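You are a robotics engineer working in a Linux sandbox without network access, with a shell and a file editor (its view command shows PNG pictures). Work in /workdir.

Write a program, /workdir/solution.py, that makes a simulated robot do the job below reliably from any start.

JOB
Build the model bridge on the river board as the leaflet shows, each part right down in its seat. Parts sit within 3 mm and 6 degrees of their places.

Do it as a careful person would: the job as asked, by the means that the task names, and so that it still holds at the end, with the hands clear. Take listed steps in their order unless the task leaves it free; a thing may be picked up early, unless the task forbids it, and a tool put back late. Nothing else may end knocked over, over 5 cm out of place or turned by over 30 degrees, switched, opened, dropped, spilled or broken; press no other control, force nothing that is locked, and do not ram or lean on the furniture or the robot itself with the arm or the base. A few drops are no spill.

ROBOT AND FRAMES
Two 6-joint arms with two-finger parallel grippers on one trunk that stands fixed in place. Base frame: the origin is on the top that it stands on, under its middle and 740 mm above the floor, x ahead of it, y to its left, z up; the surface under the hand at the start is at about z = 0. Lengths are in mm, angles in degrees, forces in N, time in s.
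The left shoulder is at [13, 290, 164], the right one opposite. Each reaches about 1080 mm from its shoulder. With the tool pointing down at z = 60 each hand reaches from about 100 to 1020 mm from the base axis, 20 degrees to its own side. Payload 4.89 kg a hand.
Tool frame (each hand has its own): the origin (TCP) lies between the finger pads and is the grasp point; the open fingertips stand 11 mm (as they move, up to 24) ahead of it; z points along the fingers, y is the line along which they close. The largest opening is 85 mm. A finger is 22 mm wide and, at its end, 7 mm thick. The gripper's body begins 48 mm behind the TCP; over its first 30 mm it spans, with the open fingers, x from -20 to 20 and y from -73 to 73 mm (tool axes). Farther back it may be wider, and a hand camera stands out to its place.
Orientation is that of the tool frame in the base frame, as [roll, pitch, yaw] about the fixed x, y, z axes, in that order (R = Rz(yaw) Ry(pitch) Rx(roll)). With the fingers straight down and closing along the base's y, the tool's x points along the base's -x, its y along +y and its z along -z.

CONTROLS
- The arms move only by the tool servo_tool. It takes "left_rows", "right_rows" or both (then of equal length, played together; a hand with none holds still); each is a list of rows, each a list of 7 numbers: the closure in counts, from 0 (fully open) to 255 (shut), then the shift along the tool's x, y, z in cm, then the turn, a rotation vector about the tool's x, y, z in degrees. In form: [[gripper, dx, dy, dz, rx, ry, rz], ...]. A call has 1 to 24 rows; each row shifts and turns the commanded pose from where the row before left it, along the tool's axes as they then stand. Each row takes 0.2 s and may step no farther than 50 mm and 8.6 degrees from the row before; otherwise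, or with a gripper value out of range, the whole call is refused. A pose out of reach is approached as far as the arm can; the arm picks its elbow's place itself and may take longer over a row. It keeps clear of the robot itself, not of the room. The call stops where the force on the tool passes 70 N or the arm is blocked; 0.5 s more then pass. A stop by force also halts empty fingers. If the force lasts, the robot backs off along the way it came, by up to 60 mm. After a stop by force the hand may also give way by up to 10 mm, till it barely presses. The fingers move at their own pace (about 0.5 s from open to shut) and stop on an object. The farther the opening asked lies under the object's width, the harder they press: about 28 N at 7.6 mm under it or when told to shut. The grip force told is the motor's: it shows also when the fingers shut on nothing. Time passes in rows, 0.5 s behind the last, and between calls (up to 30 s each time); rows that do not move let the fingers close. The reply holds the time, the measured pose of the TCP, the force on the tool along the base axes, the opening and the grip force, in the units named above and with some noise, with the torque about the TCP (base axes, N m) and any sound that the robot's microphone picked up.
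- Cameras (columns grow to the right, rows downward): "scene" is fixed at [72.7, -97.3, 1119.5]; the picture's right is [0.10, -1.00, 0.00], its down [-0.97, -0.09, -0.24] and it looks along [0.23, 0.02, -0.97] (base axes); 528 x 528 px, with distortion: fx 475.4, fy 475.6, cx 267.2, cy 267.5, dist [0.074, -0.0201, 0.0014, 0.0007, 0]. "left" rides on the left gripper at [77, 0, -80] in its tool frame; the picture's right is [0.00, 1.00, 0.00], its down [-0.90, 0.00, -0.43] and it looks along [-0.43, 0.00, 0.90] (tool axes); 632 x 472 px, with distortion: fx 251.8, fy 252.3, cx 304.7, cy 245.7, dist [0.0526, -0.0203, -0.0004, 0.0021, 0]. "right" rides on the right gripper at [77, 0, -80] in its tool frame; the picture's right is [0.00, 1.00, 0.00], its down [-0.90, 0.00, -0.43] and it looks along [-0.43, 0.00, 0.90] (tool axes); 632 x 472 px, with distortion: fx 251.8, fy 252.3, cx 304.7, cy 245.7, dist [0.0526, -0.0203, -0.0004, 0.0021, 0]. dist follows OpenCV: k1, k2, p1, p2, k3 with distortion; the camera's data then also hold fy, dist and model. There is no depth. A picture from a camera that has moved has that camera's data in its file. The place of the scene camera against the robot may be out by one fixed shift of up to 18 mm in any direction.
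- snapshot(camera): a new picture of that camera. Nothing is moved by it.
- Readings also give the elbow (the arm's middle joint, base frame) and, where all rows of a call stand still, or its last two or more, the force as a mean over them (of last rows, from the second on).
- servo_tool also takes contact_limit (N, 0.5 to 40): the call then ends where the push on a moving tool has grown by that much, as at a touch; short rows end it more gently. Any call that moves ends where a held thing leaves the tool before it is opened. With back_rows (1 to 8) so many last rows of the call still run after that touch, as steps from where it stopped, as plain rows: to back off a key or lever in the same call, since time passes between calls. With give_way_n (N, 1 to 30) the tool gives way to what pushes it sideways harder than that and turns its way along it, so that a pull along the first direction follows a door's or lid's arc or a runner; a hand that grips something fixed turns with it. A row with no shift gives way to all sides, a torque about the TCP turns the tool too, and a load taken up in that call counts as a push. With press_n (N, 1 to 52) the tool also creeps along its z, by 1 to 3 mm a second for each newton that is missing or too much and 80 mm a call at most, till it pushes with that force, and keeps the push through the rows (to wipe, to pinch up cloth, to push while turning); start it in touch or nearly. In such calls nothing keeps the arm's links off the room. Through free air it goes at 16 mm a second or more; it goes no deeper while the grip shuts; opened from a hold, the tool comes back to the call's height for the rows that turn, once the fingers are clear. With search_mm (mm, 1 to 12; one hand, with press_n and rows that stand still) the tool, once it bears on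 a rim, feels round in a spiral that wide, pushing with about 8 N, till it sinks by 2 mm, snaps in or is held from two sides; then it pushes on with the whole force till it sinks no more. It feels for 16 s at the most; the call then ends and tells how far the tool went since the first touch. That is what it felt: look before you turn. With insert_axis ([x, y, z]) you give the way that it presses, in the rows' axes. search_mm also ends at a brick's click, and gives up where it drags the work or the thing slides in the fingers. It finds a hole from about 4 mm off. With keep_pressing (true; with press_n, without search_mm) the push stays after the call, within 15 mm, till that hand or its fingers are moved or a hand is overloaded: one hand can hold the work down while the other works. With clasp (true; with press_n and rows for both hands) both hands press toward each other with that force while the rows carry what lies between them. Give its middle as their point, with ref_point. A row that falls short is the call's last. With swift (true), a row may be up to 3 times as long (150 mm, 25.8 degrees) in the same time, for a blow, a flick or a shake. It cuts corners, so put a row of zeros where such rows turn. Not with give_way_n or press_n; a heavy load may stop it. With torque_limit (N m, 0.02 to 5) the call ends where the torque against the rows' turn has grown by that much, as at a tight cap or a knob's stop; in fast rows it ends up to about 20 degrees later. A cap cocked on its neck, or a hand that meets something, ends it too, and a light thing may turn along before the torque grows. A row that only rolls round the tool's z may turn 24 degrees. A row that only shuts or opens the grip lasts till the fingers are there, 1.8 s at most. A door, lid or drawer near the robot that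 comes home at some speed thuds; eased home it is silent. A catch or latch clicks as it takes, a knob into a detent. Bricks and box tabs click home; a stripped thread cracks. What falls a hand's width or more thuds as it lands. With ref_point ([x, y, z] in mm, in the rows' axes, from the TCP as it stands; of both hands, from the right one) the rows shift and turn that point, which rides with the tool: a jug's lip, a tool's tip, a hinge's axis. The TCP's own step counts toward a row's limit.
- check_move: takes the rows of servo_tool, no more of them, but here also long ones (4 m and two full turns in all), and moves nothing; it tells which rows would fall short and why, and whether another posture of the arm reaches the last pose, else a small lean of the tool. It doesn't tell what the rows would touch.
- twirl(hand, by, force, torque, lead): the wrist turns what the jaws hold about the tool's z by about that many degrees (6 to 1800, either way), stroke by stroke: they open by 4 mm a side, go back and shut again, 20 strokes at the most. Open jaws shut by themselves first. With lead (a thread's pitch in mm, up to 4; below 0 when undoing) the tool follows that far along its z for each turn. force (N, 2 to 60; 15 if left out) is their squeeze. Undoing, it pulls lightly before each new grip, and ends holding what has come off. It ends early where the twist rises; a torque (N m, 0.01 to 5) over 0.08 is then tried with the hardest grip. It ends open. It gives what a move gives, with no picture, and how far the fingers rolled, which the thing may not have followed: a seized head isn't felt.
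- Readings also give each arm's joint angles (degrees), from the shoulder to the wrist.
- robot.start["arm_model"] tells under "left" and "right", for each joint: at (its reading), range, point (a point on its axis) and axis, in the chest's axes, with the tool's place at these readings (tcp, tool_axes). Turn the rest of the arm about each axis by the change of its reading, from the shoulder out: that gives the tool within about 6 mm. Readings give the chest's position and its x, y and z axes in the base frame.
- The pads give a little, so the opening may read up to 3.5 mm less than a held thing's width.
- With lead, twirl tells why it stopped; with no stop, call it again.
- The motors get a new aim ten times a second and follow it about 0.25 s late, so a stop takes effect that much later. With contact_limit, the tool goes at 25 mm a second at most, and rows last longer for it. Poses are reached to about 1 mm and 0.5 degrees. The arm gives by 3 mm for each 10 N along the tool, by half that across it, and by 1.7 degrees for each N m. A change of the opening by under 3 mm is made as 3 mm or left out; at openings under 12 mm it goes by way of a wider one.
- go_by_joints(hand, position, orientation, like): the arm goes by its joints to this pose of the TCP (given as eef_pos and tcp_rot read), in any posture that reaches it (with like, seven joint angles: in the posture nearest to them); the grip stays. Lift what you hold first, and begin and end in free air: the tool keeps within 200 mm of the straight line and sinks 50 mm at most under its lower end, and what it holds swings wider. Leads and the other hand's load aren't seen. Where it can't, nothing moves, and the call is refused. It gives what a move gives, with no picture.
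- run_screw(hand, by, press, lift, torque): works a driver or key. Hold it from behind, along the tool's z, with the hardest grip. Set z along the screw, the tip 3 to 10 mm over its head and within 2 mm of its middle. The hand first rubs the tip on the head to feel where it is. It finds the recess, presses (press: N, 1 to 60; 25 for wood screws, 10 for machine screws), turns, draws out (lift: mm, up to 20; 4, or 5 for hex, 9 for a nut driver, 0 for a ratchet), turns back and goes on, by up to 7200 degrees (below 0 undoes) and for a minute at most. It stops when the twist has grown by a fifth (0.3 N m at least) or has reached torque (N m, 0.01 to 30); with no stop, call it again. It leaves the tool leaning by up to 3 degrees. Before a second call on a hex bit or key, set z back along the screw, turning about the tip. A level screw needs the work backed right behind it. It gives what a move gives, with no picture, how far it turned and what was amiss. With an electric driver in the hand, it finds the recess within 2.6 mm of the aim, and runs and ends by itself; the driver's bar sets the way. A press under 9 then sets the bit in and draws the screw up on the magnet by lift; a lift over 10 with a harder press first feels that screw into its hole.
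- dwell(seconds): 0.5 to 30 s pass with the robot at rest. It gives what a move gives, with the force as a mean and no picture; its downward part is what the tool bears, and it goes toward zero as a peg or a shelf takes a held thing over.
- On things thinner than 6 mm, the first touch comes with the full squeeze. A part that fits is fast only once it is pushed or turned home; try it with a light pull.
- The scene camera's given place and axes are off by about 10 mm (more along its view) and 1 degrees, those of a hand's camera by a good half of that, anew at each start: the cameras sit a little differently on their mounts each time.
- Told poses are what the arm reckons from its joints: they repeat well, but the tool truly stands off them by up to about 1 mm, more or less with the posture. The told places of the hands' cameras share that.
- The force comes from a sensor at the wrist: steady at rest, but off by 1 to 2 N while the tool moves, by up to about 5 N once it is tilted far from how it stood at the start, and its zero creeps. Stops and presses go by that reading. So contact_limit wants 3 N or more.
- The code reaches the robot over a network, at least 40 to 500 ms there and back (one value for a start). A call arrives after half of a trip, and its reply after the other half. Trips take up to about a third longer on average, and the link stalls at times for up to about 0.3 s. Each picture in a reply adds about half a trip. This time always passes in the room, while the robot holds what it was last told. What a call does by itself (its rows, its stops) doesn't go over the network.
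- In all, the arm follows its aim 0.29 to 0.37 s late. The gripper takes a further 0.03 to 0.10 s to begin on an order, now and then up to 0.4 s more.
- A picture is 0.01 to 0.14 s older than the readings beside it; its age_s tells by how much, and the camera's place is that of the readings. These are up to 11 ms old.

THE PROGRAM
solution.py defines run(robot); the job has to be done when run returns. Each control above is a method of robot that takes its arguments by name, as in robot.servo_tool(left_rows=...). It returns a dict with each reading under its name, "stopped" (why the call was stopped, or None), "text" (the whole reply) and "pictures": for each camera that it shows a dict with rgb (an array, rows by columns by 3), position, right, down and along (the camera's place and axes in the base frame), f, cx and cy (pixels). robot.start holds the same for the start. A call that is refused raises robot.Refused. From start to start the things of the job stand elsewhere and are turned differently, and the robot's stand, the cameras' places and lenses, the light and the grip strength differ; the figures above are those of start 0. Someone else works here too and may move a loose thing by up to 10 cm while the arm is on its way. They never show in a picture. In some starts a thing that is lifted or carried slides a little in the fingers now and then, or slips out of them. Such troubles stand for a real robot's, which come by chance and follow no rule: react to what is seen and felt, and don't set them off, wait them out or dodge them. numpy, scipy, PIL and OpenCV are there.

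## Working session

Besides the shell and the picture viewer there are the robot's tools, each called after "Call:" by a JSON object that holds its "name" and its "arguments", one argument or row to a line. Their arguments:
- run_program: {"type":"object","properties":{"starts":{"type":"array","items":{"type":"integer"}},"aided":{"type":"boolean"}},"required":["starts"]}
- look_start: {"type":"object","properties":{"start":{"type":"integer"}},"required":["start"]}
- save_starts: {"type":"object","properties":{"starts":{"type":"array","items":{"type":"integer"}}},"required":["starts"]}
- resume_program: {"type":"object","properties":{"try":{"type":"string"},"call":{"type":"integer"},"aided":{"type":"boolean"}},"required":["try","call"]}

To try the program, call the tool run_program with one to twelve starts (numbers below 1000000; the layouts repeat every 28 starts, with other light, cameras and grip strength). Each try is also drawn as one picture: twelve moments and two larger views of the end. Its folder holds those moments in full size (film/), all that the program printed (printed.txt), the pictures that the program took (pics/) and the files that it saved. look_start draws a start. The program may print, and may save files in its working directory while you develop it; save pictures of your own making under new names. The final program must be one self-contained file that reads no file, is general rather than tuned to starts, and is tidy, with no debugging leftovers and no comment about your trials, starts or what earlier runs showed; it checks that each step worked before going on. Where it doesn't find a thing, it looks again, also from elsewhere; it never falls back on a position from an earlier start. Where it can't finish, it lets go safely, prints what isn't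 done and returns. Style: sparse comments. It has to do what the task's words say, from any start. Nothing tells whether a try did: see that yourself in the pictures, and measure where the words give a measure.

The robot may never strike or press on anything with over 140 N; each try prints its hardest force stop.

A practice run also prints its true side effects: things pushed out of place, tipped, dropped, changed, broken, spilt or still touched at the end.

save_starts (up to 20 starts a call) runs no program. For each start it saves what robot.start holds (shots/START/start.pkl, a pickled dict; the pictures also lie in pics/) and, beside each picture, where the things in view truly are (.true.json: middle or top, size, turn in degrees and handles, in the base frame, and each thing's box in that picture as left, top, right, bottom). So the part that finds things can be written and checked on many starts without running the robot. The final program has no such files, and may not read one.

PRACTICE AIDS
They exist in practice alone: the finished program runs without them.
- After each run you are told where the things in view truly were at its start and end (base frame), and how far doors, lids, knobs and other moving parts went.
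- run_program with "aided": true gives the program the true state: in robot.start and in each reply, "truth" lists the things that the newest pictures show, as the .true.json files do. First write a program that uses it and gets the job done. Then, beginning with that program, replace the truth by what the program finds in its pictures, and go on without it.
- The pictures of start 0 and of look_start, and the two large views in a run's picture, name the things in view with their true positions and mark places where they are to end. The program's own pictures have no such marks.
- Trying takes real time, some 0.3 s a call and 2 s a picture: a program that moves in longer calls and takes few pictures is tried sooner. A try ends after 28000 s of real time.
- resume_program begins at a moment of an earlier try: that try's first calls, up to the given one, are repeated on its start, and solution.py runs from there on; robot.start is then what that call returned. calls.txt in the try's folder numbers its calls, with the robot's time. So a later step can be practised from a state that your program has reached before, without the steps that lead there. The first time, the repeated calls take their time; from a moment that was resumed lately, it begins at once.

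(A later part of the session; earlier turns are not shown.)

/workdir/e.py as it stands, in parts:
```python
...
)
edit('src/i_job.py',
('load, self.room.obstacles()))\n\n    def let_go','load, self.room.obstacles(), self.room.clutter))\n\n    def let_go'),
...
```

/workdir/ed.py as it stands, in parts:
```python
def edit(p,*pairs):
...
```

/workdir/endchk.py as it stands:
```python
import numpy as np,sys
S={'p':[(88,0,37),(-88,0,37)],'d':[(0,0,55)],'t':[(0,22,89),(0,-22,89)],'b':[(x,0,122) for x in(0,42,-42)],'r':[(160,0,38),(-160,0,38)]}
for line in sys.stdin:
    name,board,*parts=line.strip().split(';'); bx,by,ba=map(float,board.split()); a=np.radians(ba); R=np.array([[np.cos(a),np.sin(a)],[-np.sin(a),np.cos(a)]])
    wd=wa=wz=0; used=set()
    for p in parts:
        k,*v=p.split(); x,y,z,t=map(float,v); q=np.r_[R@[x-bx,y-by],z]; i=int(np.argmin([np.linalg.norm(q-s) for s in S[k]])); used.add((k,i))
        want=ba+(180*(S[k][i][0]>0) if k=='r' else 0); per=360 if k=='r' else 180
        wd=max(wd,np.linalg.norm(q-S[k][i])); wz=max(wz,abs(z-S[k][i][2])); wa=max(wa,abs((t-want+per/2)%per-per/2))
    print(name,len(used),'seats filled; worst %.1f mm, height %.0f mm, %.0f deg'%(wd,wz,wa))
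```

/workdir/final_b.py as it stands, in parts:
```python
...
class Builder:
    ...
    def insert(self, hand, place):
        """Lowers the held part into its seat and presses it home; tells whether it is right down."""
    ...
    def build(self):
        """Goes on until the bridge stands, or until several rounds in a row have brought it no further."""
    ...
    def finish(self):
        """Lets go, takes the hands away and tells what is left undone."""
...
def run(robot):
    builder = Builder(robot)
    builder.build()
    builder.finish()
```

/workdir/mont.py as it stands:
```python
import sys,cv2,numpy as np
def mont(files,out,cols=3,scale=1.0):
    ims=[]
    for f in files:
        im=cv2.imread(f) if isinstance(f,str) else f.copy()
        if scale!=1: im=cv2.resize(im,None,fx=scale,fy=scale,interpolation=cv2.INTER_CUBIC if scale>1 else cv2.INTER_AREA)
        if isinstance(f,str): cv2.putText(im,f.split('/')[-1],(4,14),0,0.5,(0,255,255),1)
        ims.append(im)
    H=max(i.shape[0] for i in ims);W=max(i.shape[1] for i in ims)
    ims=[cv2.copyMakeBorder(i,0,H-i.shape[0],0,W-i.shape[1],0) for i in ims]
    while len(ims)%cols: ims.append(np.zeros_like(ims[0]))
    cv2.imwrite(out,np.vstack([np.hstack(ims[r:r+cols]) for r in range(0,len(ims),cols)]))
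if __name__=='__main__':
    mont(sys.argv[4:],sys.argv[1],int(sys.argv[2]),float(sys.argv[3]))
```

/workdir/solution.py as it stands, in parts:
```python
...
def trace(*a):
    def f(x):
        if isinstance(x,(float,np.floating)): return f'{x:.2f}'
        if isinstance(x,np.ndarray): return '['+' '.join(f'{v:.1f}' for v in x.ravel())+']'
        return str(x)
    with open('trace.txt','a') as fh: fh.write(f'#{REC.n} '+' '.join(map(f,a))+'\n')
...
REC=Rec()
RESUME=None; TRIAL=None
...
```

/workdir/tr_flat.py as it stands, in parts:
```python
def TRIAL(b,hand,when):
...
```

```bash
cd /workdir && grep -n "\.uv\b" src/*.py && sed -n '/^class Edges/,/^class Fit/p' src/d_vision.py
```

```text
src/d_vision.py:163:        self.uv, self.normal, self.count = uv, normal, len(uv)
class Edges:
    """The bits of a shape's edges that ought to show in a view, and what the picture holds across each."""

    def __init__(self, view, shape, T, others, reach, held=False):
        points = apply(T, shape.points)
        uv, depth = view.project(points)
        along = view.project(points + shape.tangents @ T[:3, :3].T)[0] - uv
        normal = unit(along)[:, ::-1] * [1, -1]
        keep = (depth > 25) & (np.linalg.norm(along, axis=1) * depth > 0.3 * view.focal[0])
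        keep = np.flatnonzero(keep & (sample(view.room if held else view.free, uv) > 0.99))
        uv, depth, normal = uv[keep], depth[keep], normal[keep]
        solids = [s.moved(T) for s in shape.solids] + others + (view.gripper if held else [])
        rays = view.rays(np.vstack([uv - 1.4 * normal, uv, uv + 1.4 * normal]))
        met, colour, face, index = (v.reshape(3, len(uv), *v.shape[1:]) for v in cast(view.T[:3, 3], rays, solids))
        own = (index >= 0) & (index < len(shape.solids))
        shown = (met[1] > depth - 0.8) & (own[0] | own[2]) & ~(~own & (met < depth - 1.5)).any(0)
        shown &= ~(own & (colour == COLOURS.index("any")))[::2].any(0)
        crease = (colour[0] == colour[2]) & own[0] & own[2]
        shown &= ~crease | (dot(face[0], face[2]) < 0.8)
        keep, uv, depth, normal = keep[shown], uv[shown], depth[shown], normal[shown]
        self.uv, self.normal, self.count = uv, normal, len(uv)
        self.weight = shape.weights[keep] * np.where(crease[shown], 0.6, 1.0) * np.where(points[keep, 2] < 3, 0.4, 1.0)
        self.outward = (own[0] * 1.0 - own[2])[shown]

        pull = np.c_[normal * view.focal, -dot(normal, uv - view.centre)] / depth[:, None] @ view.T[:3, :3].T @ T[:3, :3]
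        self.jacobian = np.c_[pull, np.radians(np.cross(shape.points[keep], pull))]
        self.reach = reach
        across = uv[:, None] + np.arange(-reach - 2, reach + 3)[:, None] * normal[:, None]
        (gx, gy), (nx, ny) = (sample(g, across) for g in view.slopes), normal.T[:, :, None, None]
        steep, sideways = gx * nx + gy * ny, gx * ny - gy * nx
        colour, own = colour[::2, shown], own[::2, shown]
        contrast = CHROMAS[colour[1]] - CHROMAS[colour[0]]
        size = np.linalg.norm(contrast, axis=1)[:, None]

        # Next to a strong colour, a mix of the channels that is blind to the other side ignores its shading too.
        a, b = (CHROMAS[colour] + view.grey).transpose(2, 0, 1)
        tints = unit(np.exp(np.stack([a / 2, -a / 2, -b], -1)))
        vivid = (own & np.isin(colour, VIVID)).astype(float)
        sign = (vivid[1] - vivid[0])[:, None] * (size > 0.35)
        mix = sign * (np.where(sign > 0, tints[1], tints[0]) - dot(*tints)[:, None] * np.where(sign > 0, tints[0], tints[1]))
        slope, sideways = (np.where(sign != 0, dot(g, unit(mix)[:, None]), np.sqrt((g * g).mean(-1))) for g in (steep, sideways))
        rounded = (colour == COLOURS.index("stone")).all(0)
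        slope[rounded] = 1.4 * ndimage.gaussian_filter1d(slope[rounded], 1.3)
        faint = np.where(sign != 0, 0.012 + 0.04 * np.linalg.norm(mix, axis=1)[:, None], 0.016)
        strength = (np.maximum(slope - 0.7 * np.abs(sideways), 0) / (sample(view.scale, across) + 1e-3))[:, 2:-2] ** 2
        chroma = sample(view.chroma, across)
        share = dot(chroma[:, 4:] - chroma[:, :-4], contrast[:, None]) / (size ** 2 + 1e-9)
        doubt = np.clip(1 - size / 0.25, 0.05, 1)
        before, middle, after = slope[:, 1:-3], slope[:, 2:-2], slope[:, 3:-1]
        peak = (middle > before) & (middle >= after) & (sample(view.room, across)[:, 2:-2] > 0.99)
        self.response = peak * strength / (strength + faint ** 2) * (doubt + (1 - doubt) * np.clip(share / 0.35, 0, 1))
        offset = 0.5 * (before - after) / np.minimum(before - 2 * middle + after, -1e-6)
        self.place = np.arange(-reach, reach + 1) + np.clip(offset, -0.5, 0.5)

    def votes(self, changes, blur):
        """How well the picture bears out each of these small changes of the pose."""
        table = cv2.GaussianBlur(self.response * self.weight[:, None], (2 * int(3 * blur) + 1, 1), blur) * blur * 2.5
        table = np.pad(np.minimum(table, 1), ((0, 0), (1, 1))).astype(np.float32)
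        at = np.clip((changes @ self.jacobian.T + self.reach + 1.5).astype(int), 0, 2 * self.reach + 2)
        return table[np.arange(self.count), at].sum(1)

    def matches(self, change, width):
        expected = self.jacobian @ change[:6] + self.outward * change[6]
        score = self.response * np.exp(-0.5 * ((self.place - expected[:, None]) / width) ** 2)
        best = np.arange(self.count), score.argmax(1)
        return self.place[best], score[best] * self.weight


class Fit:
```

```bash
cd /workdir && grep -n "\.normal\b" src/*.py; python - <<'E'
from ed import edit
edit('src/d_vision.py',("""        self.uv, self.normal, self.count = uv, normal, len(uv)
""","""        self.uv = uv  # dev
        self.normal, self.count = normal, len(uv)
"""))
edit('src/i_job.py',("""    builder.build()
    builder.finish()""","""    try:
        builder.build()
    finally:
        builder.finish()"""))
E
python mk.py final && grep -c "\.uv\b\|# dev\|trace(\|REC\b\|TRIAL\|RESUME\|open(\|pickle\|truth" solution.py; tail -9 solution.py; diff solution.py final_b.py; cp solution.py final_c.py
```

```text
src/b_arm.py:178:    stops = line[rng.integers(len(line), size=400)] @ twists(np.zeros((400, 3)), rng.normal(0, [14, 14, 30], (400, 3)))
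src/b_arm.py:179:    stops[:, :3, 3] += np.c_[rng.normal(0, 70, (400, 2)), rng.exponential(50, 400)]
src/d_vision.py:163:        self.uv, self.normal, self.count = uv, normal, len(uv)
src/d_vision.py:365:        poses = twists(places + rng.normal(0, 0.08 * size, (n, 3)) * [1, 1, 0], UP * rng.uniform(0, 360, (n, 1))) @ twists(0 * spins, spins)
src/d_vision.py:368:            changes = step * rng.normal(0, [0.06 * size] * 3 + [12] * 3, (40, 6)) * (rng.random((40, 6)) < 0.5)
2342 lines
0
        print("Not in place: " + ", ".join(undone) if undone else "The bridge is built.")


def run(robot):
    builder = Builder(robot)
    try:
        builder.build()
    finally:
        builder.finish()
658c658
<         self.normal, self.count = normal, len(uv)
---
>         self.uv, self.normal, self.count = uv, normal, len(uv)
2339,2342c2339,2340
<     try:
<         builder.build()
<     finally:
<         builder.finish()
---
>     builder.build()
>     builder.finish()
```

Call:
{"name": "run_program", "arguments": {
  "starts": [223,224,225,226,227,228,229,230,231,232,233,234]
}}

```text
start 223: the program ran to its end; ended at 650 s after 391 calls; force stops 0; side effects: none; picture: runs/053_start223/film.png
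truly, at the start (base frame, mm): river board middle [295.0, 31.0, 10.0], turned -90.0 degrees; bridge pier middle [427.0, 177.0, 23.0], turned 36.0 degrees; road ramp middle [186.0, -326.0, 24.0], turned -58.0 degrees; bridge pier middle [364.0, 306.0, 23.0], turned 143.0 degrees; road ramp middle [339.0, -471.0, 24.0], turned -10.0 degrees; road deck middle [296.0, 409.0, 7.0], turned -170.0 degrees; bridge truss middle [410.0, 34.0, 48.0], turned -90.0 degrees; bridge truss middle [454.0, 34.0, 48.0], turned -90.0 degrees; cross beam middle [421.0, -121.0, 10.0], turned -112.0 degrees; cross beam middle [483.0, -241.0, 10.0], turned 20.0 degrees; leaflet middle [600.0, 34.0, 133.0], turned -88.0 degrees; truss holder middle [432.0, 34.0, 13.0], turned -90.0 degrees
truly, at the end (base frame, mm): river board middle [295.0, 32.0, 10.0], turned -91.0 degrees; bridge pier middle [294.0, -56.0, 37.0], turned 89.0 degrees; road ramp middle [293.0, -128.0, 38.0], turned 89.0 degrees; bridge pier middle [295.0, 120.0, 37.0], turned 89.0 degrees; road ramp middle [297.0, 192.0, 38.0], turned -90.0 degrees; road deck middle [295.0, 31.0, 55.0], turned 90.0 degrees; bridge truss middle [317.0, 32.0, 89.0], turned -90.0 degrees; bridge truss middle [273.0, 32.0, 89.0], turned -90.0 degrees; cross beam middle [295.0, 73.0, 122.0], turned -90.0 degrees; cross beam middle [295.0, 32.0, 122.0], turned -90.0 degrees; cross beam middle [295.0, -10.0, 122.0], turned 90.0 degrees; truss holder middle [432.0, 34.0, 13.0], turned -90.0 degrees; leaflet middle [600.0, 34.0, 133.0], turned -88.0 degrees
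the deck slipped out of the right hand
a beam does not seem to be in its seat
the left hand found no way to the ramp
the left hand found no way to the ramp
The bridge is built.

start 224: the program ran to its end; ended at 486 s after 284 calls; force stops 0; side effects: none; picture: runs/053_start224/film.png
truly, at the start (base frame, mm): river board middle [198.0, 80.0, 10.0], turned 75.0 degrees; bridge pier middle [454.0, 220.0, 23.0], turned -143.0 degrees; road ramp middle [203.0, -286.0, 24.0], turned 10.0 degrees; bridge pier middle [461.0, 317.0, 23.0], turned -171.0 degrees; road ramp middle [366.0, -448.0, 24.0], turned 16.0 degrees; road deck middle [290.0, 425.0, 7.0], turned -31.0 degrees; bridge truss middle [410.0, -4.0, 48.0], turned -113.0 degrees; bridge truss middle [451.0, -21.0, 48.0], turned -113.0 degrees; cross beam middle [445.0, 116.0, 10.0], turned -127.0 degrees; cross beam middle [450.0, -378.0, 10.0], turned -112.0 degrees; cross beam middle [488.0, -232.0, 10.0], turned -99.0 degrees; leaflet middle [615.0, 6.0, 133.0], turned -89.0 degrees; truss holder middle [430.0, -13.0, 13.0], turned -113.0 degrees
truly, at the end (base frame, mm): river board middle [200.0, 80.0, 10.0], turned 74.0 degrees; bridge pier middle [176.0, -5.0, 37.0], turned -106.0 degrees; road ramp middle [242.0, 233.0, 38.0], turned -106.0 degrees; bridge pier middle [223.0, 164.0, 37.0], turned -106.0 degrees; road ramp middle [157.0, -74.0, 38.0], turned 75.0 degrees; road deck middle [200.0, 79.0, 55.0], turned -106.0 degrees; bridge truss middle [221.0, 73.0, 89.0], turned -106.0 degrees; bridge truss middle [179.0, 85.0, 89.0], turned -106.0 degrees; cross beam middle [211.0, 119.0, 122.0], turned -105.0 degrees; cross beam middle [188.0, 39.0,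 122.0], turned -105.0 degrees; cross beam middle [200.0, 79.0, 122.0], turned -105.0 degrees; truss holder middle [430.0, -12.0, 13.0], turned -113.0 degrees; leaflet middle [615.0, 6.0, 133.0], turned -89.0 degrees
The bridge is built.

start 225: the program ran to its end; ended at 587 s after 311 calls; force stops 0; side effects: none; picture: runs/053_start225/film.png
truly, at the start (base frame, mm): river board middle [192.0, 110.0, 10.0], turned -91.0 degrees; bridge pier middle [301.0, 169.0, 23.0], turned -13.0 degrees; road ramp middle [353.0, -344.0, 24.0], turned 146.0 degrees; bridge pier middle [77.0, 217.0, 23.0], turned 141.0 degrees; road ramp middle [176.0, -337.0, 24.0], turned -48.0 degrees; road deck middle [316.0, 452.0, 7.0], turned 3.0 degrees; bridge truss middle [294.0, -36.0, 48.0], turned -80.0 degrees; bridge truss middle [337.0, -29.0, 48.0], turned -80.0 degrees; cross beam middle [272.0, -248.0, 10.0], turned 88.0 degrees; cross beam middle [79.0, -79.0, 10.0], turned -118.0 degrees; cross beam middle [457.0, -226.0, 10.0], turned 173.0 degrees; leaflet middle [502.0, 117.0, 133.0], turned -87.0 degrees; truss holder middle [315.0, -33.0, 13.0], turned -80.0 degrees
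truly, at the end (base frame, mm): river board middle [191.0, 110.0, 10.0], turned -91.0 degrees; bridge pier middle [193.0, 198.0, 37.0], turned -91.0 degrees; road ramp middle [188.0, -50.0, 38.0], turned 89.0 degrees; bridge pier middle [190.0, 22.0, 37.0], turned 89.0 degrees; road ramp middle [195.0, 270.0, 38.0], turned -91.0 degrees; road deck middle [192.0, 110.0, 55.0], turned 89.0 degrees; bridge truss middle [170.0, 110.0, 89.0], turned -91.0 degrees; bridge truss middle [214.0, 110.0, 89.0], turned -91.0 degrees; cross beam middle [192.0, 68.0, 122.0], turned 89.0 degrees; cross beam middle [193.0, 152.0, 122.0], turned -91.0 degrees; cross beam middle [192.0, 110.0, 122.0], turned 89.0 degrees; truss holder middle [315.0, -33.0, 13.0], turned -80.0 degrees; leaflet middle [502.0, 117.0, 133.0], turned -87.0 degrees
The bridge is built.

start 226: the program ran to its end; ended at 509 s after 320 calls; force stops 0; side effects: none; picture: runs/053_start226/film.png
truly, at the start (base frame, mm): river board middle [199.0, 34.0, 10.0], turned 80.0 degrees; bridge pier middle [314.0, 323.0, 23.0], turned -107.0 degrees; road ramp middle [282.0, -327.0, 24.0], turned 92.0 degrees; bridge pier middle [409.0, 339.0, 23.0], turned 141.0 degrees; road ramp middle [121.0, -297.0, 24.0], turned 140.0 degrees; road deck middle [387.0, 471.0, 7.0], turned -20.0 degrees; bridge truss middle [348.0, 44.0, 48.0], turned -97.0 degrees; bridge truss middle [392.0, 39.0, 48.0], turned -97.0 degrees; cross beam middle [395.0, -198.0, 10.0], turned -140.0 degrees; cross beam middle [355.0, -92.0, 10.0], turned -59.0 degrees; cross beam middle [460.0, -264.0, 10.0], turned 53.0 degrees; leaflet middle [556.0, 60.0, 133.0], turned -87.0 degrees; truss holder middle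 [370.0, 42.0, 13.0], turned -97.0 degrees
truly, at the end (base frame, mm): river board middle [200.0, 35.0, 10.0], turned 80.0 degrees; bridge pier middle [216.0, 121.0, 37.0], turned -100.0 degrees; road ramp middle [171.0, -122.0, 38.0], turned 80.0 degrees; bridge pier middle [184.0, -52.0, 37.0], turned 80.0 degrees; road ramp middle [229.0, 191.0, 38.0], turned -100.0 degrees; road deck middle [200.0, 34.0, 55.0], turned -101.0 degrees; bridge truss middle [179.0, 37.0, 89.0], turned -101.0 degrees; bridge truss middle [222.0, 29.0, 89.0], turned -101.0 degrees; cross beam middle [192.0, -8.0, 122.0], turned -101.0 degrees; cross beam middle [208.0, 74.0, 122.0], turned -101.0 degrees; cross beam middle [201.0, 33.0, 122.0], turned 79.0 degrees; truss holder middle [370.0, 42.0, 13.0], turned -97.0 degrees; leaflet middle [556.0, 60.0, 133.0], turned -87.0 degrees
The bridge is built.

start 227: the program ran to its end; ended at 604 s after 342 calls; force stops 0; side effects: none; picture: runs/053_start227/film.png
truly, at the start (base frame, mm): river board middle [189.0, 3.0, 10.0], turned -85.0 degrees; bridge pier middle [86.0, 264.0, 23.0], turned -86.0 degrees; road ramp middle [411.0, -296.0, 24.0], turned 17.0 degrees; bridge pier middle [240.0, 352.0, 23.0], turned -123.0 degrees; road ramp middle [327.0, -454.0, 24.0], turned -171.0 degrees; road deck middle [461.0, 329.0, 7.0], turned 13.0 degrees; bridge truss middle [307.0, 47.0, 48.0], turned -85.0 degrees; bridge truss middle [351.0, 50.0, 48.0], turned -85.0 degrees; cross beam middle [328.0, -234.0, 10.0], turned 92.0 degrees; cross beam middle [373.0, -112.0, 10.0], turned -24.0 degrees; cross beam middle [316.0, -184.0, 10.0], turned -107.0 degrees; leaflet middle [561.0, 18.0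, 133.0], turned -89.0 degrees; truss holder middle [329.0, 49.0, 13.0], turned -85.0 degrees
truly, at the end (base frame, mm): river board middle [190.0, 3.0, 10.0], turned -85.0 degrees; bridge pier middle [197.0, -85.0, 37.0], turned -85.0 degrees; road ramp middle [204.0, -156.0, 38.0], turned 95.0 degrees; bridge pier middle [182.0, 90.0, 37.0], turned -85.0 degrees; road ramp middle [176.0, 162.0, 38.0], turned -85.0 degrees; road deck middle [189.0, 2.0, 55.0], turned 95.0 degrees; bridge truss middle [167.0, 0.0, 89.0], turned -85.0 degrees; bridge truss middle [211.0, 5.0, 89.0], turned -85.0 degrees; cross beam middle [193.0, -39.0, 122.0], turned 95.0 degrees; cross beam middle [186.0, 44.0, 122.0], turned -85.0 degrees; cross beam middle [190.0, 3.0, 122.0], turned -84.0 degrees; truss holder middle [330.0, 49.0, 13.0], turned -86.0 degrees; leaflet middle [561.0, 18.0, 133.0], turned -89.0 degrees
the pier is no longer where it was
a beam does not seem to be in its seat
The bridge is built.

start 228: the program ran to its end; ended at 544 s after 293 calls; force stops 0; side effects: none; picture: runs/053_start228/film.png
truly, at the start (base frame, mm): river board middle [198.0, -32.0, 10.0], turned -87.0 degrees; bridge pier middle [374.0, 240.0, 23.0], turned 160.0 degrees; road ramp middle [446.0, -395.0, 24.0], turned 125.0 degrees; bridge pier middle [449.0, 330.0, 23.0], turned -65.0 degrees; road ramp middle [322.0, -337.0, 24.0], turned 176.0 degrees; bridge truss middle [381.0, 17.0, 48.0], turned -69.0 degrees; bridge truss middle [422.0, 33.0, 48.0], turned -69.0 degrees; cross beam middle [343.0, 145.0, 10.0], turned -153.0 degrees; cross beam middle [301.0, -240.0, 10.0], turned -160.0 degrees; cross beam middle [418.0, -116.0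, 10.0], turned 176.0 degrees; leaflet middle [596.0, 41.0, 133.0], turned -91.0 degrees; truss holder middle [401.0, 25.0, 13.0], turned -69.0 degrees
truly, at the end (base frame, mm): river board middle [198.0, -31.0, 10.0], turned -88.0 degrees; bridge pier middle [195.0, 57.0, 37.0], turned 92.0 degrees; road ramp middle [205.0, -191.0, 38.0], turned 92.0 degrees; bridge pier middle [202.0, -119.0, 37.0], turned -88.0 degrees; road ramp middle [191.0, 128.0, 38.0], turned -88.0 degrees; road deck middle [198.0, -31.0, 55.0], turned -88.0 degrees; bridge truss middle [220.0, -30.0, 89.0], turned -88.0 degrees; bridge truss middle [176.0, -32.0, 89.0], turned -88.0 degrees; cross beam middle [197.0, 11.0, 122.0], turned -87.0 degrees; cross beam middle [200.0, -72.0, 122.0], turned -88.0 degrees; cross beam middle [198.0, -31.0, 122.0], turned 92.0 degrees; truss holder middle [401.0, 25.0, 13.0], turned -69.0 degrees; antler piece middle [315.0, 549.0, 56.0], turned -90.0 degrees; moose muzzle middle [315.0, 587.0, 38.0], turned -90.0 degrees; moose scarf middle [315.0, 663.0, 43.0], turned -90.0 degrees; slotted holder middle [315.0, 625.0, 13.0], turned -90.0 degrees
the pier is no longer where it was
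The bridge is built.

start 229: the program ran to its end; ended at 672 s after 401 calls; force stops 0; side effects: none; picture: runs/053_start229/film.png
truly, at the start (base frame, mm): river board middle [140.0, 68.0, 10.0], turned -91.0 degrees; bridge pier middle [307.0, 236.0, 23.0], turned 21.0 degrees; road ramp middle [221.0, -219.0, 24.0], turned -8.0 degrees; bridge pier middle [-82.0, 80.0, 23.0], turned -135.0 degrees; road ramp middle [350.0, -345.0, 24.0], turned -122.0 degrees; road deck middle [217.0, 410.0, 7.0], turned -43.0 degrees; bridge truss middle [264.0, 65.0, 48.0], turned -110.0 degrees; bridge truss middle [306.0, 50.0, 48.0], turned -110.0 degrees; cross beam middle [244.0, 239.0, 10.0], turned 49.0 degrees; cross beam middle [376.0, -234.0, 10.0], turned -92.0 degrees; leaflet middle [457.0, 51.0, 133.0], turned -90.0 degrees; truss holder middle [285.0, 57.0, 13.0], turned -110.0 degrees
truly, at the end (base frame, mm): river board middle [140.0, 69.0, 10.0], turned -91.0 degrees; bridge pier middle [141.0, 157.0, 37.0], turned 89.0 degrees; road ramp middle [138.0, -91.0, 38.0], turned 89.0 degrees; bridge pier middle [139.0, -19.0, 37.0], turned -91.0 degrees; road ramp middle [143.0, 229.0, 38.0], turned -91.0 degrees; road deck middle [141.0, 70.0, 55.0], turned 89.0 degrees; bridge truss middle [163.0, 70.0, 89.0], turned -91.0 degrees; bridge truss middle [119.0, 70.0, 89.0], turned -91.0 degrees; cross beam middle [142.0, 112.0, 122.0], turned 89.0 degrees; cross beam middle [140.0, 28.0, 122.0], turned 89.0 degrees; cross beam middle [141.0, 70.0, 122.0], turned -90.0 degrees; truss holder middle [285.0, 57.0, 13.0], turned -110.0 degrees; leaflet middle [457.0, 51.0, 133.0], turned -90.0 degrees
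no way was found to bring a pier to its seat
the pier is no longer where it was
the pier is no longer where it was
no way was found to bring a pier to its seat
the pier slipped out of the right hand
a beam does not seem to be in its seat
The bridge is built.

start 230: the program ran to its end; ended at 418 s after 269 calls; force stops 0; side effects: none; picture: runs/053_start230/film.png
truly, at the start (base frame, mm): river board middle [240.0, 14.0, 10.0], turned -84.0 degrees; bridge pier middle [455.0, 230.0, 23.0], turned 22.0 degrees; road ramp middle [390.0, -265.0, 24.0], turned -33.0 degrees; bridge pier middle [384.0, 195.0, 23.0], turned -38.0 degrees; road ramp middle [256.0, -320.0, 24.0], turned -7.0 degrees; road deck middle [232.0, 404.0, 7.0], turned 148.0 degrees; bridge truss middle [409.0, -64.0, 48.0], turned -75.0 degrees; bridge truss middle [451.0, -52.0, 48.0], turned -75.0 degrees; cross beam middle [506.0, -329.0, 10.0], turned 50.0 degrees; cross beam middle [396.0, -170.0, 10.0], turned 87.0 degrees; cross beam middle [535.0, -239.0, 10.0], turned 123.0 degrees; truss holder middle [430.0, -58.0, 13.0], turned -75.0 degrees; leaflet middle [613.0, 79.0, 133.0], turned -91.0 degrees
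truly, at the end (base frame, mm): river board middle [240.0, 15.0, 10.0], turned -85.0 degrees; bridge pier middle [248.0, -73.0, 37.0], turned 95.0 degrees; road ramp middle [226.0, 174.0, 38.0], turned -85.0 degrees; bridge pier middle [232.0, 103.0, 37.0], turned -85.0 degrees; road ramp middle [255.0, -145.0, 38.0], turned 95.0 degrees; road deck middle [241.0, 15.0, 55.0], turned 95.0 degrees; bridge truss middle [219.0, 14.0, 89.0], turned -85.0 degrees; bridge truss middle [263.0, 18.0, 89.0], turned -85.0 degrees; cross beam middle [245.0, -26.0, 122.0], turned 95.0 degrees; cross beam middle [241.0, 16.0, 122.0], turned 95.0 degrees; cross beam middle [237.0, 58.0, 122.0], turned 96.0 degrees; truss holder middle [430.0, -58.0, 13.0], turned -75.0 degrees; leaflet middle [613.0, 79.0, 133.0], turned -91.0 degrees
The bridge is built.

start 231: the program ran to its end; ended at 475 s after 304 calls; force stops 0; side effects: none; picture: runs/053_start231/film.png
truly, at the start (base frame, mm): river board middle [259.0, -13.0, 10.0], turned 88.0 degrees; bridge pier middle [149.0, 277.0, 23.0], turned 1.0 degrees; road ramp middle [498.0, -285.0, 24.0], turned -109.0 degrees; bridge pier middle [285.0, 257.0, 23.0], turned -112.0 degrees; road ramp middle [202.0, -368.0, 24.0], turned -103.0 degrees; road deck middle [242.0, 430.0, 7.0], turned -11.0 degrees; bridge truss middle [377.0, 78.0, 48.0], turned -88.0 degrees; bridge truss middle [421.0, 79.0, 48.0], turned -88.0 degrees; cross beam middle [430.0, -209.0, 10.0], turned 15.0 degrees; cross beam middle [415.0, -351.0, 10.0], turned 14.0 degrees; cross beam middle [410.0, -76.0, 10.0], turned -160.0 degrees; leaflet middle [604.0, 20.0, 133.0], turned -90.0 degrees; truss holder middle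 [399.0, 79.0, 13.0], turned -88.0 degrees
truly, at the end (base frame, mm): river board middle [260.0, -12.0, 10.0], turned 88.0 degrees; road ramp middle [264.0, 148.0, 38.0], turned -92.0 degrees; bridge pier middle [263.0, 77.0, 37.0], turned -92.0 degrees; road ramp middle [255.0, -171.0, 38.0], turned 88.0 degrees; road deck middle [260.0, -11.0, 55.0], turned -92.0 degrees; bridge truss middle [238.0, -10.0, 89.0], turned -92.0 degrees; bridge truss middle [282.0, -11.0, 89.0], turned -92.0 degrees; cross beam middle [260.0, -11.0, 122.0], turned 88.0 degrees; cross beam middle [259.0, -53.0, 122.0], turned 88.0 degrees; cross beam middle [262.0, 31.0, 122.0], turned -92.0 degrees; truss holder middle [399.0, 79.0, 13.0], turned -89.0 degrees; leaflet middle [604.0, 20.0, 133.0], turned -90.0 degrees
a beam does not seem to be in its seat
The bridge is built.

start 232: the program ran to its end; ended at 457 s after 285 calls; force stops 0; side effects: none; picture: runs/053_start232/film.png
truly, at the start (base frame, mm): river board middle [270.0, 62.0, 10.0], turned -93.0 degrees; bridge pier middle [437.0, 183.0, 23.0], turned 163.0 degrees; road ramp middle [359.0, -237.0, 24.0], turned -161.0 degrees; bridge pier middle [51.0, 183.0, 23.0], turned 147.0 degrees; road ramp middle [198.0, -280.0, 24.0], turned -3.0 degrees; road deck middle [372.0, 358.0, 7.0], turned 0.0 degrees; bridge truss middle [392.0, 28.0, 48.0], turned -94.0 degrees; bridge truss middle [436.0, 24.0, 48.0], turned -94.0 degrees; cross beam middle [496.0, -345.0, 10.0], turned -142.0 degrees; cross beam middle [434.0, -115.0, 10.0], turned -104.0 degrees; cross beam middle [500.0, -249.0, 10.0], turned 103.0 degrees; leaflet middle [594.0, 37.0, 133.0], turned -93.0 degrees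; truss holder middle [414.0, 26.0, 13.0], turned -94.0 degrees
truly, at the end (base frame, mm): river board middle [270.0, 61.0, 10.0], turned -93.0 degrees; bridge pier middle [276.0, 149.0, 37.0], turned 87.0 degrees; road ramp middle [261.0, -98.0, 38.0], turned 87.0 degrees; bridge pier middle [266.0, -26.0, 37.0], turned 87.0 degrees; road ramp middle [279.0, 221.0, 38.0], turned -93.0 degrees; road deck middle [271.0, 61.0, 55.0], turned 87.0 degrees; bridge truss middle [249.0, 63.0, 89.0], turned -93.0 degrees; bridge truss middle [293.0, 60.0, 89.0], turned -93.0 degrees; cross beam middle [269.0, 20.0, 122.0], turned -94.0 degrees; cross beam middle [273.0, 103.0, 122.0], turned -93.0 degrees; cross beam middle [271.0, 61.0, 122.0], turned 86.0 degrees; truss holder middle [414.0, 26.0, 13.0], turned -94.0 degrees; leaflet middle [594.0, 37.0, 133.0], turned -93.0 degrees
The bridge is built.

start 233: the program ran to its end; ended at 472 s after 289 calls; force stops 0; side effects: none; picture: runs/053_start233/film.png
truly, at the start (base frame, mm): river board middle [297.0, 23.0, 10.0], turned -91.0 degrees; bridge pier middle [295.0, 293.0, 23.0], turned -115.0 degrees; road ramp middle [117.0, 36.0, 24.0], turned 56.0 degrees; bridge pier middle [415.0, 185.0, 23.0], turned -151.0 degrees; road ramp middle [526.0, -331.0, 24.0], turned 5.0 degrees; road deck middle [325.0, 457.0, 7.0], turned -3.0 degrees; bridge truss middle [399.0, -12.0, 48.0], turned -84.0 degrees; bridge truss middle [443.0, -7.0, 48.0], turned -84.0 degrees; cross beam middle [245.0, -307.0, 10.0], turned 89.0 degrees; cross beam middle [430.0, -246.0, 10.0], turned -93.0 degrees; cross beam middle [321.0, -262.0, 10.0], turned 120.0 degrees; leaflet middle [598.0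, -37.0, 133.0], turned -92.0 degrees; truss holder middle [421.0, -9.0, 13.0], turned -84.0 degrees
truly, at the end (base frame, mm): river board middle [297.0, 24.0, 10.0], turned -92.0 degrees; bridge pier middle [300.0, 112.0, 37.0], turned -92.0 degrees; road ramp middle [302.0, 184.0, 38.0], turned -91.0 degrees; bridge pier middle [295.0, -64.0, 37.0], turned -92.0 degrees; road ramp middle [293.0, -136.0, 38.0], turned 88.0 degrees; road deck middle [298.0, 25.0, 55.0], turned -92.0 degrees; bridge truss middle [276.0, 26.0, 89.0], turned -91.0 degrees; bridge truss middle [320.0, 25.0, 89.0], turned -92.0 degrees; cross beam middle [299.0, 67.0, 122.0], turned 88.0 degrees; cross beam middle [298.0, 25.0, 122.0], turned -91.0 degrees; cross beam middle [296.0, -17.0, 122.0], turned 89.0 degrees; truss holder middle [421.0, -9.0, 13.0], turned -84.0 degrees; leaflet middle [598.0, -37.0, 133.0], turned -92.0 degrees
The bridge is built.

start 234: the program ran to its end; ended at 419 s after 264 calls; force stops 0; side effects: none; picture: runs/053_start234/film.png
truly, at the start (base frame, mm): river board middle [183.0, -11.0, 10.0], turned -91.0 degrees; bridge pier middle [318.0, 187.0, 23.0], turned 100.0 degrees; road ramp middle [339.0, -204.0, 24.0], turned 168.0 degrees; bridge pier middle [302.0, 121.0, 23.0], turned -73.0 degrees; road ramp middle [352.0, -431.0, 24.0], turned 101.0 degrees; road deck middle [333.0, 344.0, 7.0], turned -110.0 degrees; bridge truss middle [290.0, -55.0, 48.0], turned -97.0 degrees; bridge truss middle [334.0, -60.0, 48.0], turned -97.0 degrees; cross beam middle [208.0, -317.0, 10.0], turned 130.0 degrees; cross beam middle [317.0, -284.0, 10.0], turned 13.0 degrees; cross beam middle [458.0, -313.0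, 10.0], turned -23.0 degrees; leaflet middle [555.0, -44.0, 133.0], turned -88.0 degrees; truss holder middle [312.0, -58.0, 13.0], turned -97.0 degrees
truly, at the end (base frame, mm): river board middle [183.0, -12.0, 10.0], turned -91.0 degrees; bridge pier middle [184.0, 76.0, 37.0], turned 89.0 degrees; road ramp middle [186.0, 148.0, 38.0], turned -91.0 degrees; bridge pier middle [181.0, -100.0, 37.0], turned -91.0 degrees; road ramp middle [180.0, -171.0, 38.0], turned 89.0 degrees; road deck middle [183.0, -12.0, 55.0], turned -91.0 degrees; bridge truss middle [161.0, -12.0, 89.0], turned -91.0 degrees; bridge truss middle [205.0, -13.0, 89.0], turned -91.0 degrees; cross beam middle [184.0, 29.0, 122.0], turned 89.0 degrees; cross beam middle [182.0, -54.0, 122.0], turned 89.0 degrees; cross beam middle [182.0, -12.0, 122.0], turned -91.0 degrees; truss holder middle [312.0, -58.0, 13.0], turned -97.0 degrees; leaflet middle [555.0, -44.0, 133.0], turned -88.0 degrees
The bridge is built.
```

```bash
cd /workdir && python endchk.py <<'E'
223;295 32 -91;p 294 -56 37 89;p 295 120 37 89;r 293 -128 38 89;r 297 192 38 -90;d 295 31 55 90;t 317 32 89 -90;t 273 32 89 -90;b 295 73 122 -90;b 295 32 122 -90;b 295 -10 122 90
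224;200 80 74;p 176 -5 37 -106;p 223 164 37 -106;r 242 233 38 -106;r 157 -74 38 75;d 200 79 55 -106;t 221 73 89 -106;t 179 85 89 -106;b 211 119 122 -105;b 188 39 122 -105;b 200 79 122 -105
225;191 110 -91;p 193 198 37 -91;p 190 22 37 89;r 188 -50 38 89;r 195 270 38 -91;d 192 110 55 89;t 170 110 89 -91;t 214 110 89 -91;b 192 68 122 89;b 193 152 122 -91;b 192 110 122 89
226;200 35 80;p 216 121 37 -100;p 184 -52 37 80;r 171 -122 38 80;r 229 191 38 -100;d 200 34 55 -101;t 179 37 89 -101;t 222 29 89 -101;b 192 -8 122 -101;b 208 74 122 -101;b 201 33 122 79
227;190 3 -85;p 197 -85 37 -85;p 182 90 37 -85;r 204 -156 38 95;r 176 162 38 -85;d 189 2 55 95;t 167 0 89 -85;t 211 5 89 -85;b 193 -39 122 95;b 186 44 122 -85;b 190 3 122 -84
228;198 -31 -88;p 195 57 37 92;p 202 -119 37 -88;r 205 -191 38 92;r 191 128 38 -88;d 198 -31 55 -88;t 220 -30 89 -88;t 176 -32 89 -88;b 197 11 122 -87;b 200 -72 122 -88;b 198 -31 122 92
229;140 69 -91;p 141 157 37 89;p 139 -19 37 -91;r 138 -91 38 89;r 143 229 38 -91;d 141 70 55 89;t 163 70 89 -91;t 119 70 89 -91;b 142 112 122 89;b 140 28 122 89;b 141 70 122 -90
230;240 15 -85;p 248 -73 37 95;p 232 103 37 -85;r 226 174 38 -85;r 255 -145 38 95;d 241 15 55 95;t 219 14 89 -85;t 263 18 89 -85;b 245 -26 122 95;b 241 16 122 95;b 237 58 122 96
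231;260 -12 88;p 263 77 37 -92;r 264 148 38 -92;r 255 -171 38 88;d 260 -11 55 -92;t 238 -10 89 -92;t 282 -11 89 -92;b 260 -11 122 88;b 259 -53 122 88;b 262 31 122 -92
232;270 61 -93;p 276 149 37 87;p 266 -26 37 87;r 261 -98 38 87;r 279 221 38 -93;d 271 61 55 87;t 249 63 89 -93;t 293 60 89 -93;b 269 20 122 -94;b 273 103 122 -93;b 271 61 122 86
233;297 24 -92;p 300 112 37 -92;p 295 -64 37 -92;r 302 184 38 -91;r 293 -136 38 88;d 298 25 55 -92;t 276 26 89 -91;t 320 25 89 -92;b 299 67 122 88;b 298 25 122 -91;b 296 -17 122 89
234;183 -12 -91;p 184 76 37 89;p 181 -100 37 -91;r 186 148 38 -91;r 180 -171 38 89;d 183 -12 55 -91;t 161 -12 89 -91;t 205 -13 89 -91;b 184 29 122 89;b 182 -54 122 89;b 182 -12 122 -91
E
python - <<'E'
import glob,sys
sys.path.insert(0,'/workdir')
from mont import mont
f=sorted(glob.glob('/workdir/runs/053_start231/film/*')); print(f[-8:])
p=sorted(glob.glob('/workdir/runs/053_start231/pics/*.png'))
mont(p[-2:],'/workdir/m0.png',2,1.0)
E
```

```text
223 10 seats filled; worst 1.5 mm, height 0 mm, 1 deg
224 10 seats filled; worst 2.2 mm, height 0 mm, 1 deg
225 10 seats filled; worst 1.7 mm, height 0 mm, 0 deg
226 10 seats filled; worst 2.5 mm, height 0 mm, 1 deg
227 10 seats filled; worst 1.5 mm, height 0 mm, 1 deg
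228 10 seats filled; worst 1.7 mm, height 0 mm, 1 deg
229 10 seats filled; worst 1.7 mm, height 0 mm, 1 deg
230 10 seats filled; worst 1.6 mm, height 0 mm, 1 deg
231 9 seats filled; worst 1.8 mm, height 0 mm, 0 deg
232 10 seats filled; worst 1.5 mm, height 0 mm, 1 deg
233 10 seats filled; worst 2.0 mm, height 0 mm, 1 deg
234 10 seats filled; worst 1.0 mm, height 0 mm, 0 deg
['/workdir/runs/053_start231/film/04_100s.png', '/workdir/runs/053_start231/film/05_130s.png', '/workdir/runs/053_start231/film/06_158s.png', '/workdir/runs/053_start231/film/07_199s.png', '/workdir/runs/053_start231/film/08_251s.png', '/workdir/runs/053_start231/film/09_316s.png', '/workdir/runs/053_start231/film/10_396s.png', '/workdir/runs/053_start231/film/11_475s.png']
```

View /workdir/runs/053_start231/film.png

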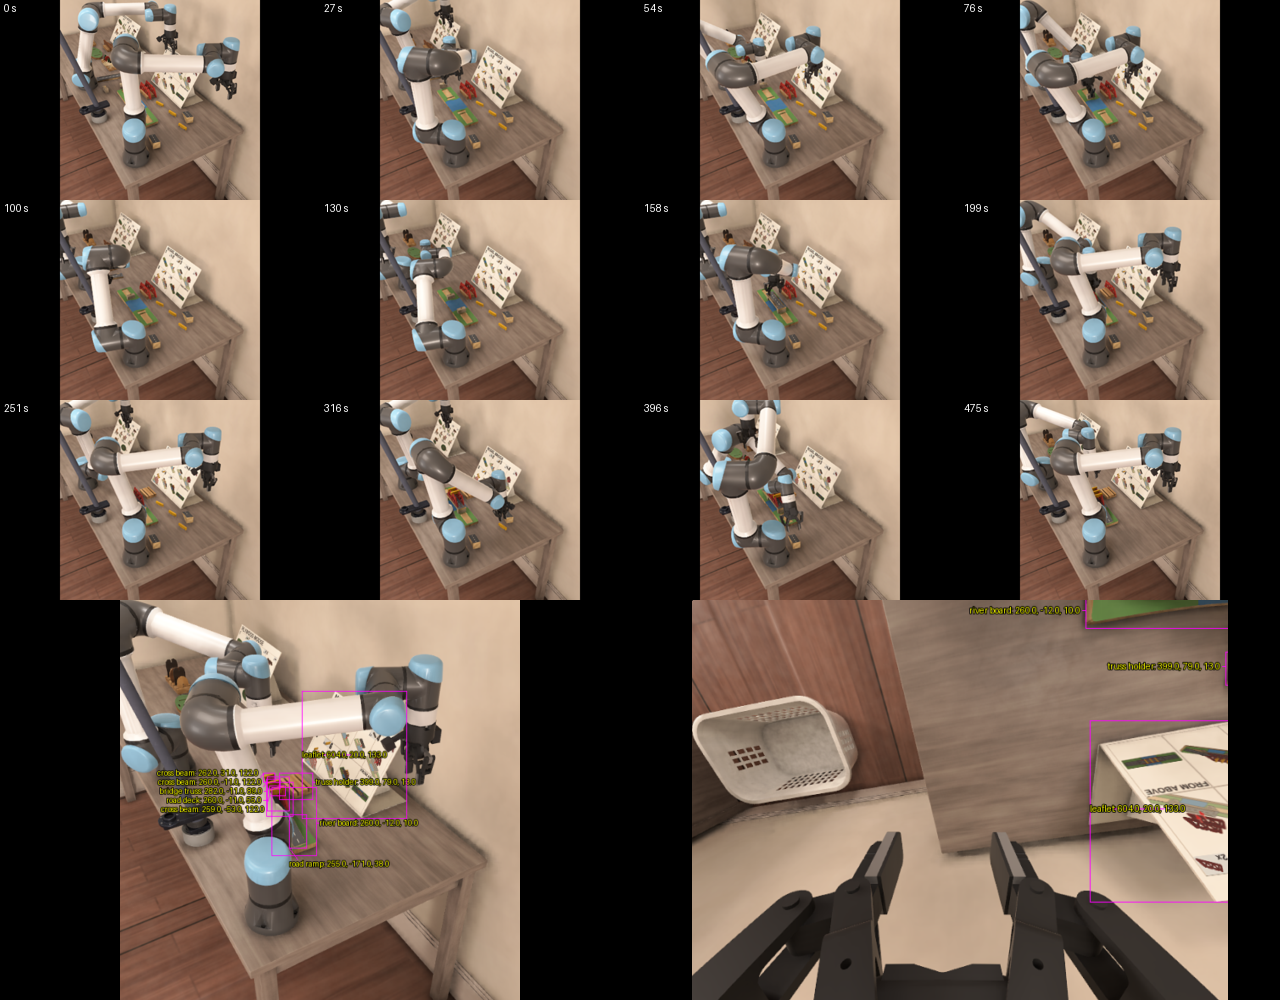

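View /workdir/runs/053_start229/film.png

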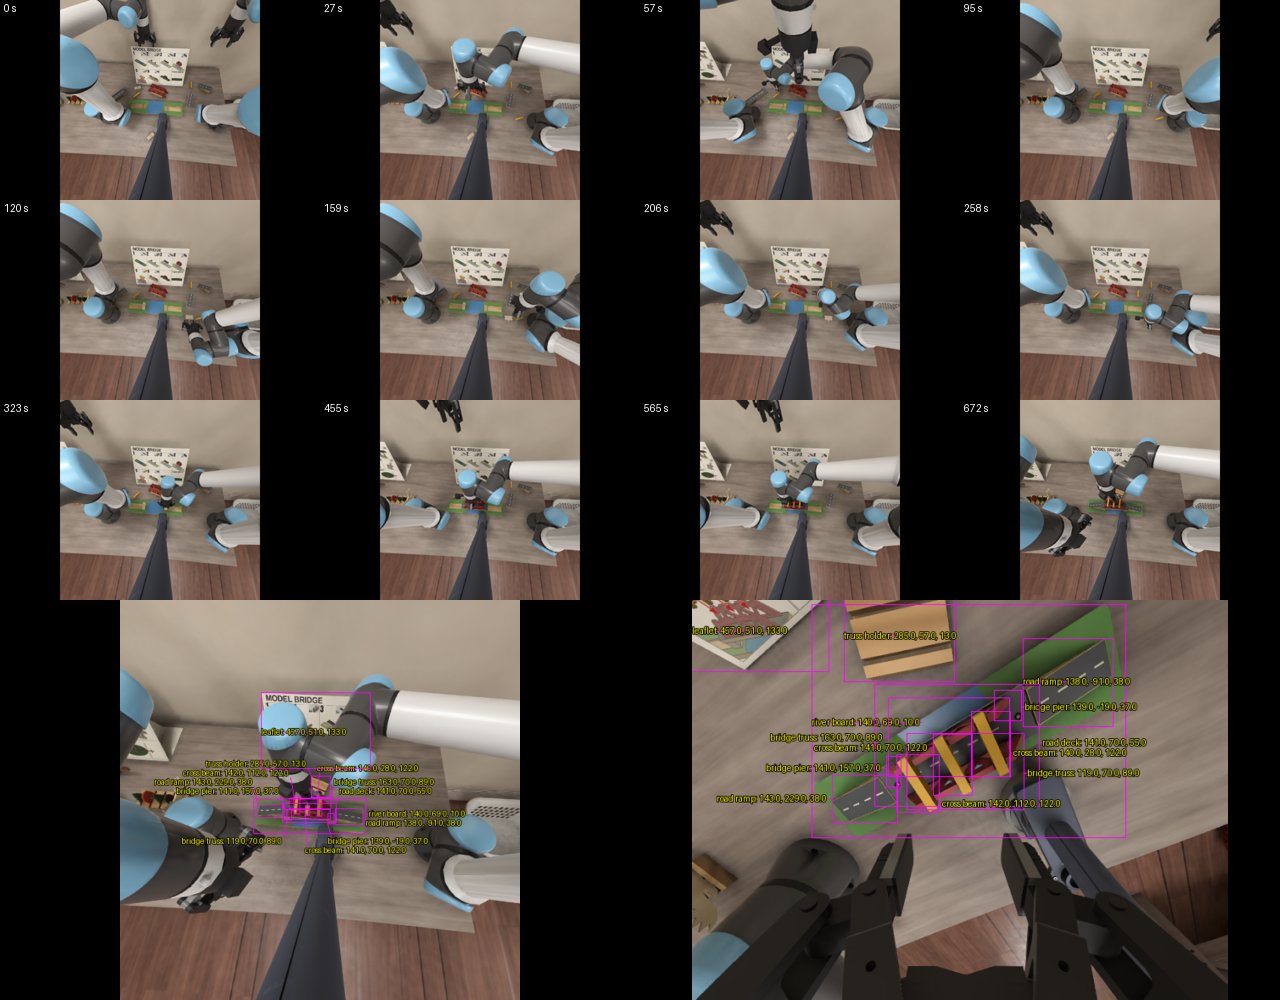

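```bash
cd /workdir && cmp solution.py final_c.py && echo same && python -m py_compile solution.py && wc -l solution.py && grep -nE "open\(|pickle|truth|imwrite|\.save\(|np\.load|import " solution.py | head -30; grep -n "#" solution.py | head -60; ls -d */053_* 053_* 2>/dev/null
```

```text
same
2342 solution.py
2:import bisect
3:import collections
4:import contextlib
5:import copy
6:import functools
7:import itertools
9:import cv2
10:import numpy as np
11:from scipy import ndimage
12:from scipy.optimize import least_squares, linear_sum_assignment
13:from scipy.spatial import ConvexHull
14:from scipy.spatial.transform import Rotation
22:# ---------------------------------------------------------------- poses
156:# ---------------------------------------------------------------- the robot's own shape
163:# The gaps that are kept between one link and another; the last two links stand for the load.
341:# ---------------------------------------------------------------- the kit
485:# The leaflet's steps in their order: the seats in the board's frame, how deep they are, and which part forms them.
493:# Parts without a lead-in go in corner first: pitched and rolled by so much, and so far inside the seat's walls.
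497:# ---------------------------------------------------------------- seeing
499:# Log colour ratios (red to green, both to blue), measured from the table's.
503:# Where each colour's pixels lie: across and along the drift of the light's colour, and in brightness.
603:        # The table's tint is the commonest one in front of the robot; the camera's earlier pictures have a say too.
630:        # Shade can be warm enough to hide the little by which the road differs from the table.
672:        # Next to a strong colour, a mix of the channels that is blind to the other side ignores its shading too.
725:        # A seventh unknown lets the whole outline seem a little fatter or thinner than it is.
928:# ---------------------------------------------------------------- moving
1032:            # Resting poses scatter about the commanded one, so their running mean tells where that lies.
1133:# ---------------------------------------------------------------- grips
1135:# Holds for seating a part: heading of the hand, width, height of the fingertips, places along the pads, cost.
1141:# Holds from any side: a turn that takes y to the closing line, the width, and points midway between the pads.
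1148:# How a part can be laid on the table, upright first and then by how far it is from that.
1229:# ---------------------------------------------------------------- knowing the room
1567:            # Its long edges match just as well when the fit has slid along them.
1600:                # Half of the deck looks much like a ramp.
1651:        # Views are bulky, and later ones need not be kept.
1694:# ---------------------------------------------------------------- planning
1717:        # A truss has to clear its slot even if it sags in the fingers.
1787:        # On the way up, neither the shut hand nor its load may catch under the bridge.
1956:            # A part is best drawn by its leading end.
1993:# ---------------------------------------------------------------- building
1995:# Sideways offsets (along the pads, across them) for one try at a seat after the other.
1997:# How far outward of its seat a part comes to rest on the rim.
2034:        # The pads centre the part and square it up; along them it stays where it stood.
2122:        # Only on a long part does a slight swing show reliably.
2208:                # A try may have turned the part in the fingers and nudged the board.
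runs/053_start223
runs/053_start224
runs/053_start225
runs/053_start226
runs/053_start227
runs/053_start228
runs/053_start229
runs/053_start230
runs/053_start231
runs/053_start232
runs/053_start233
runs/053_start234
```

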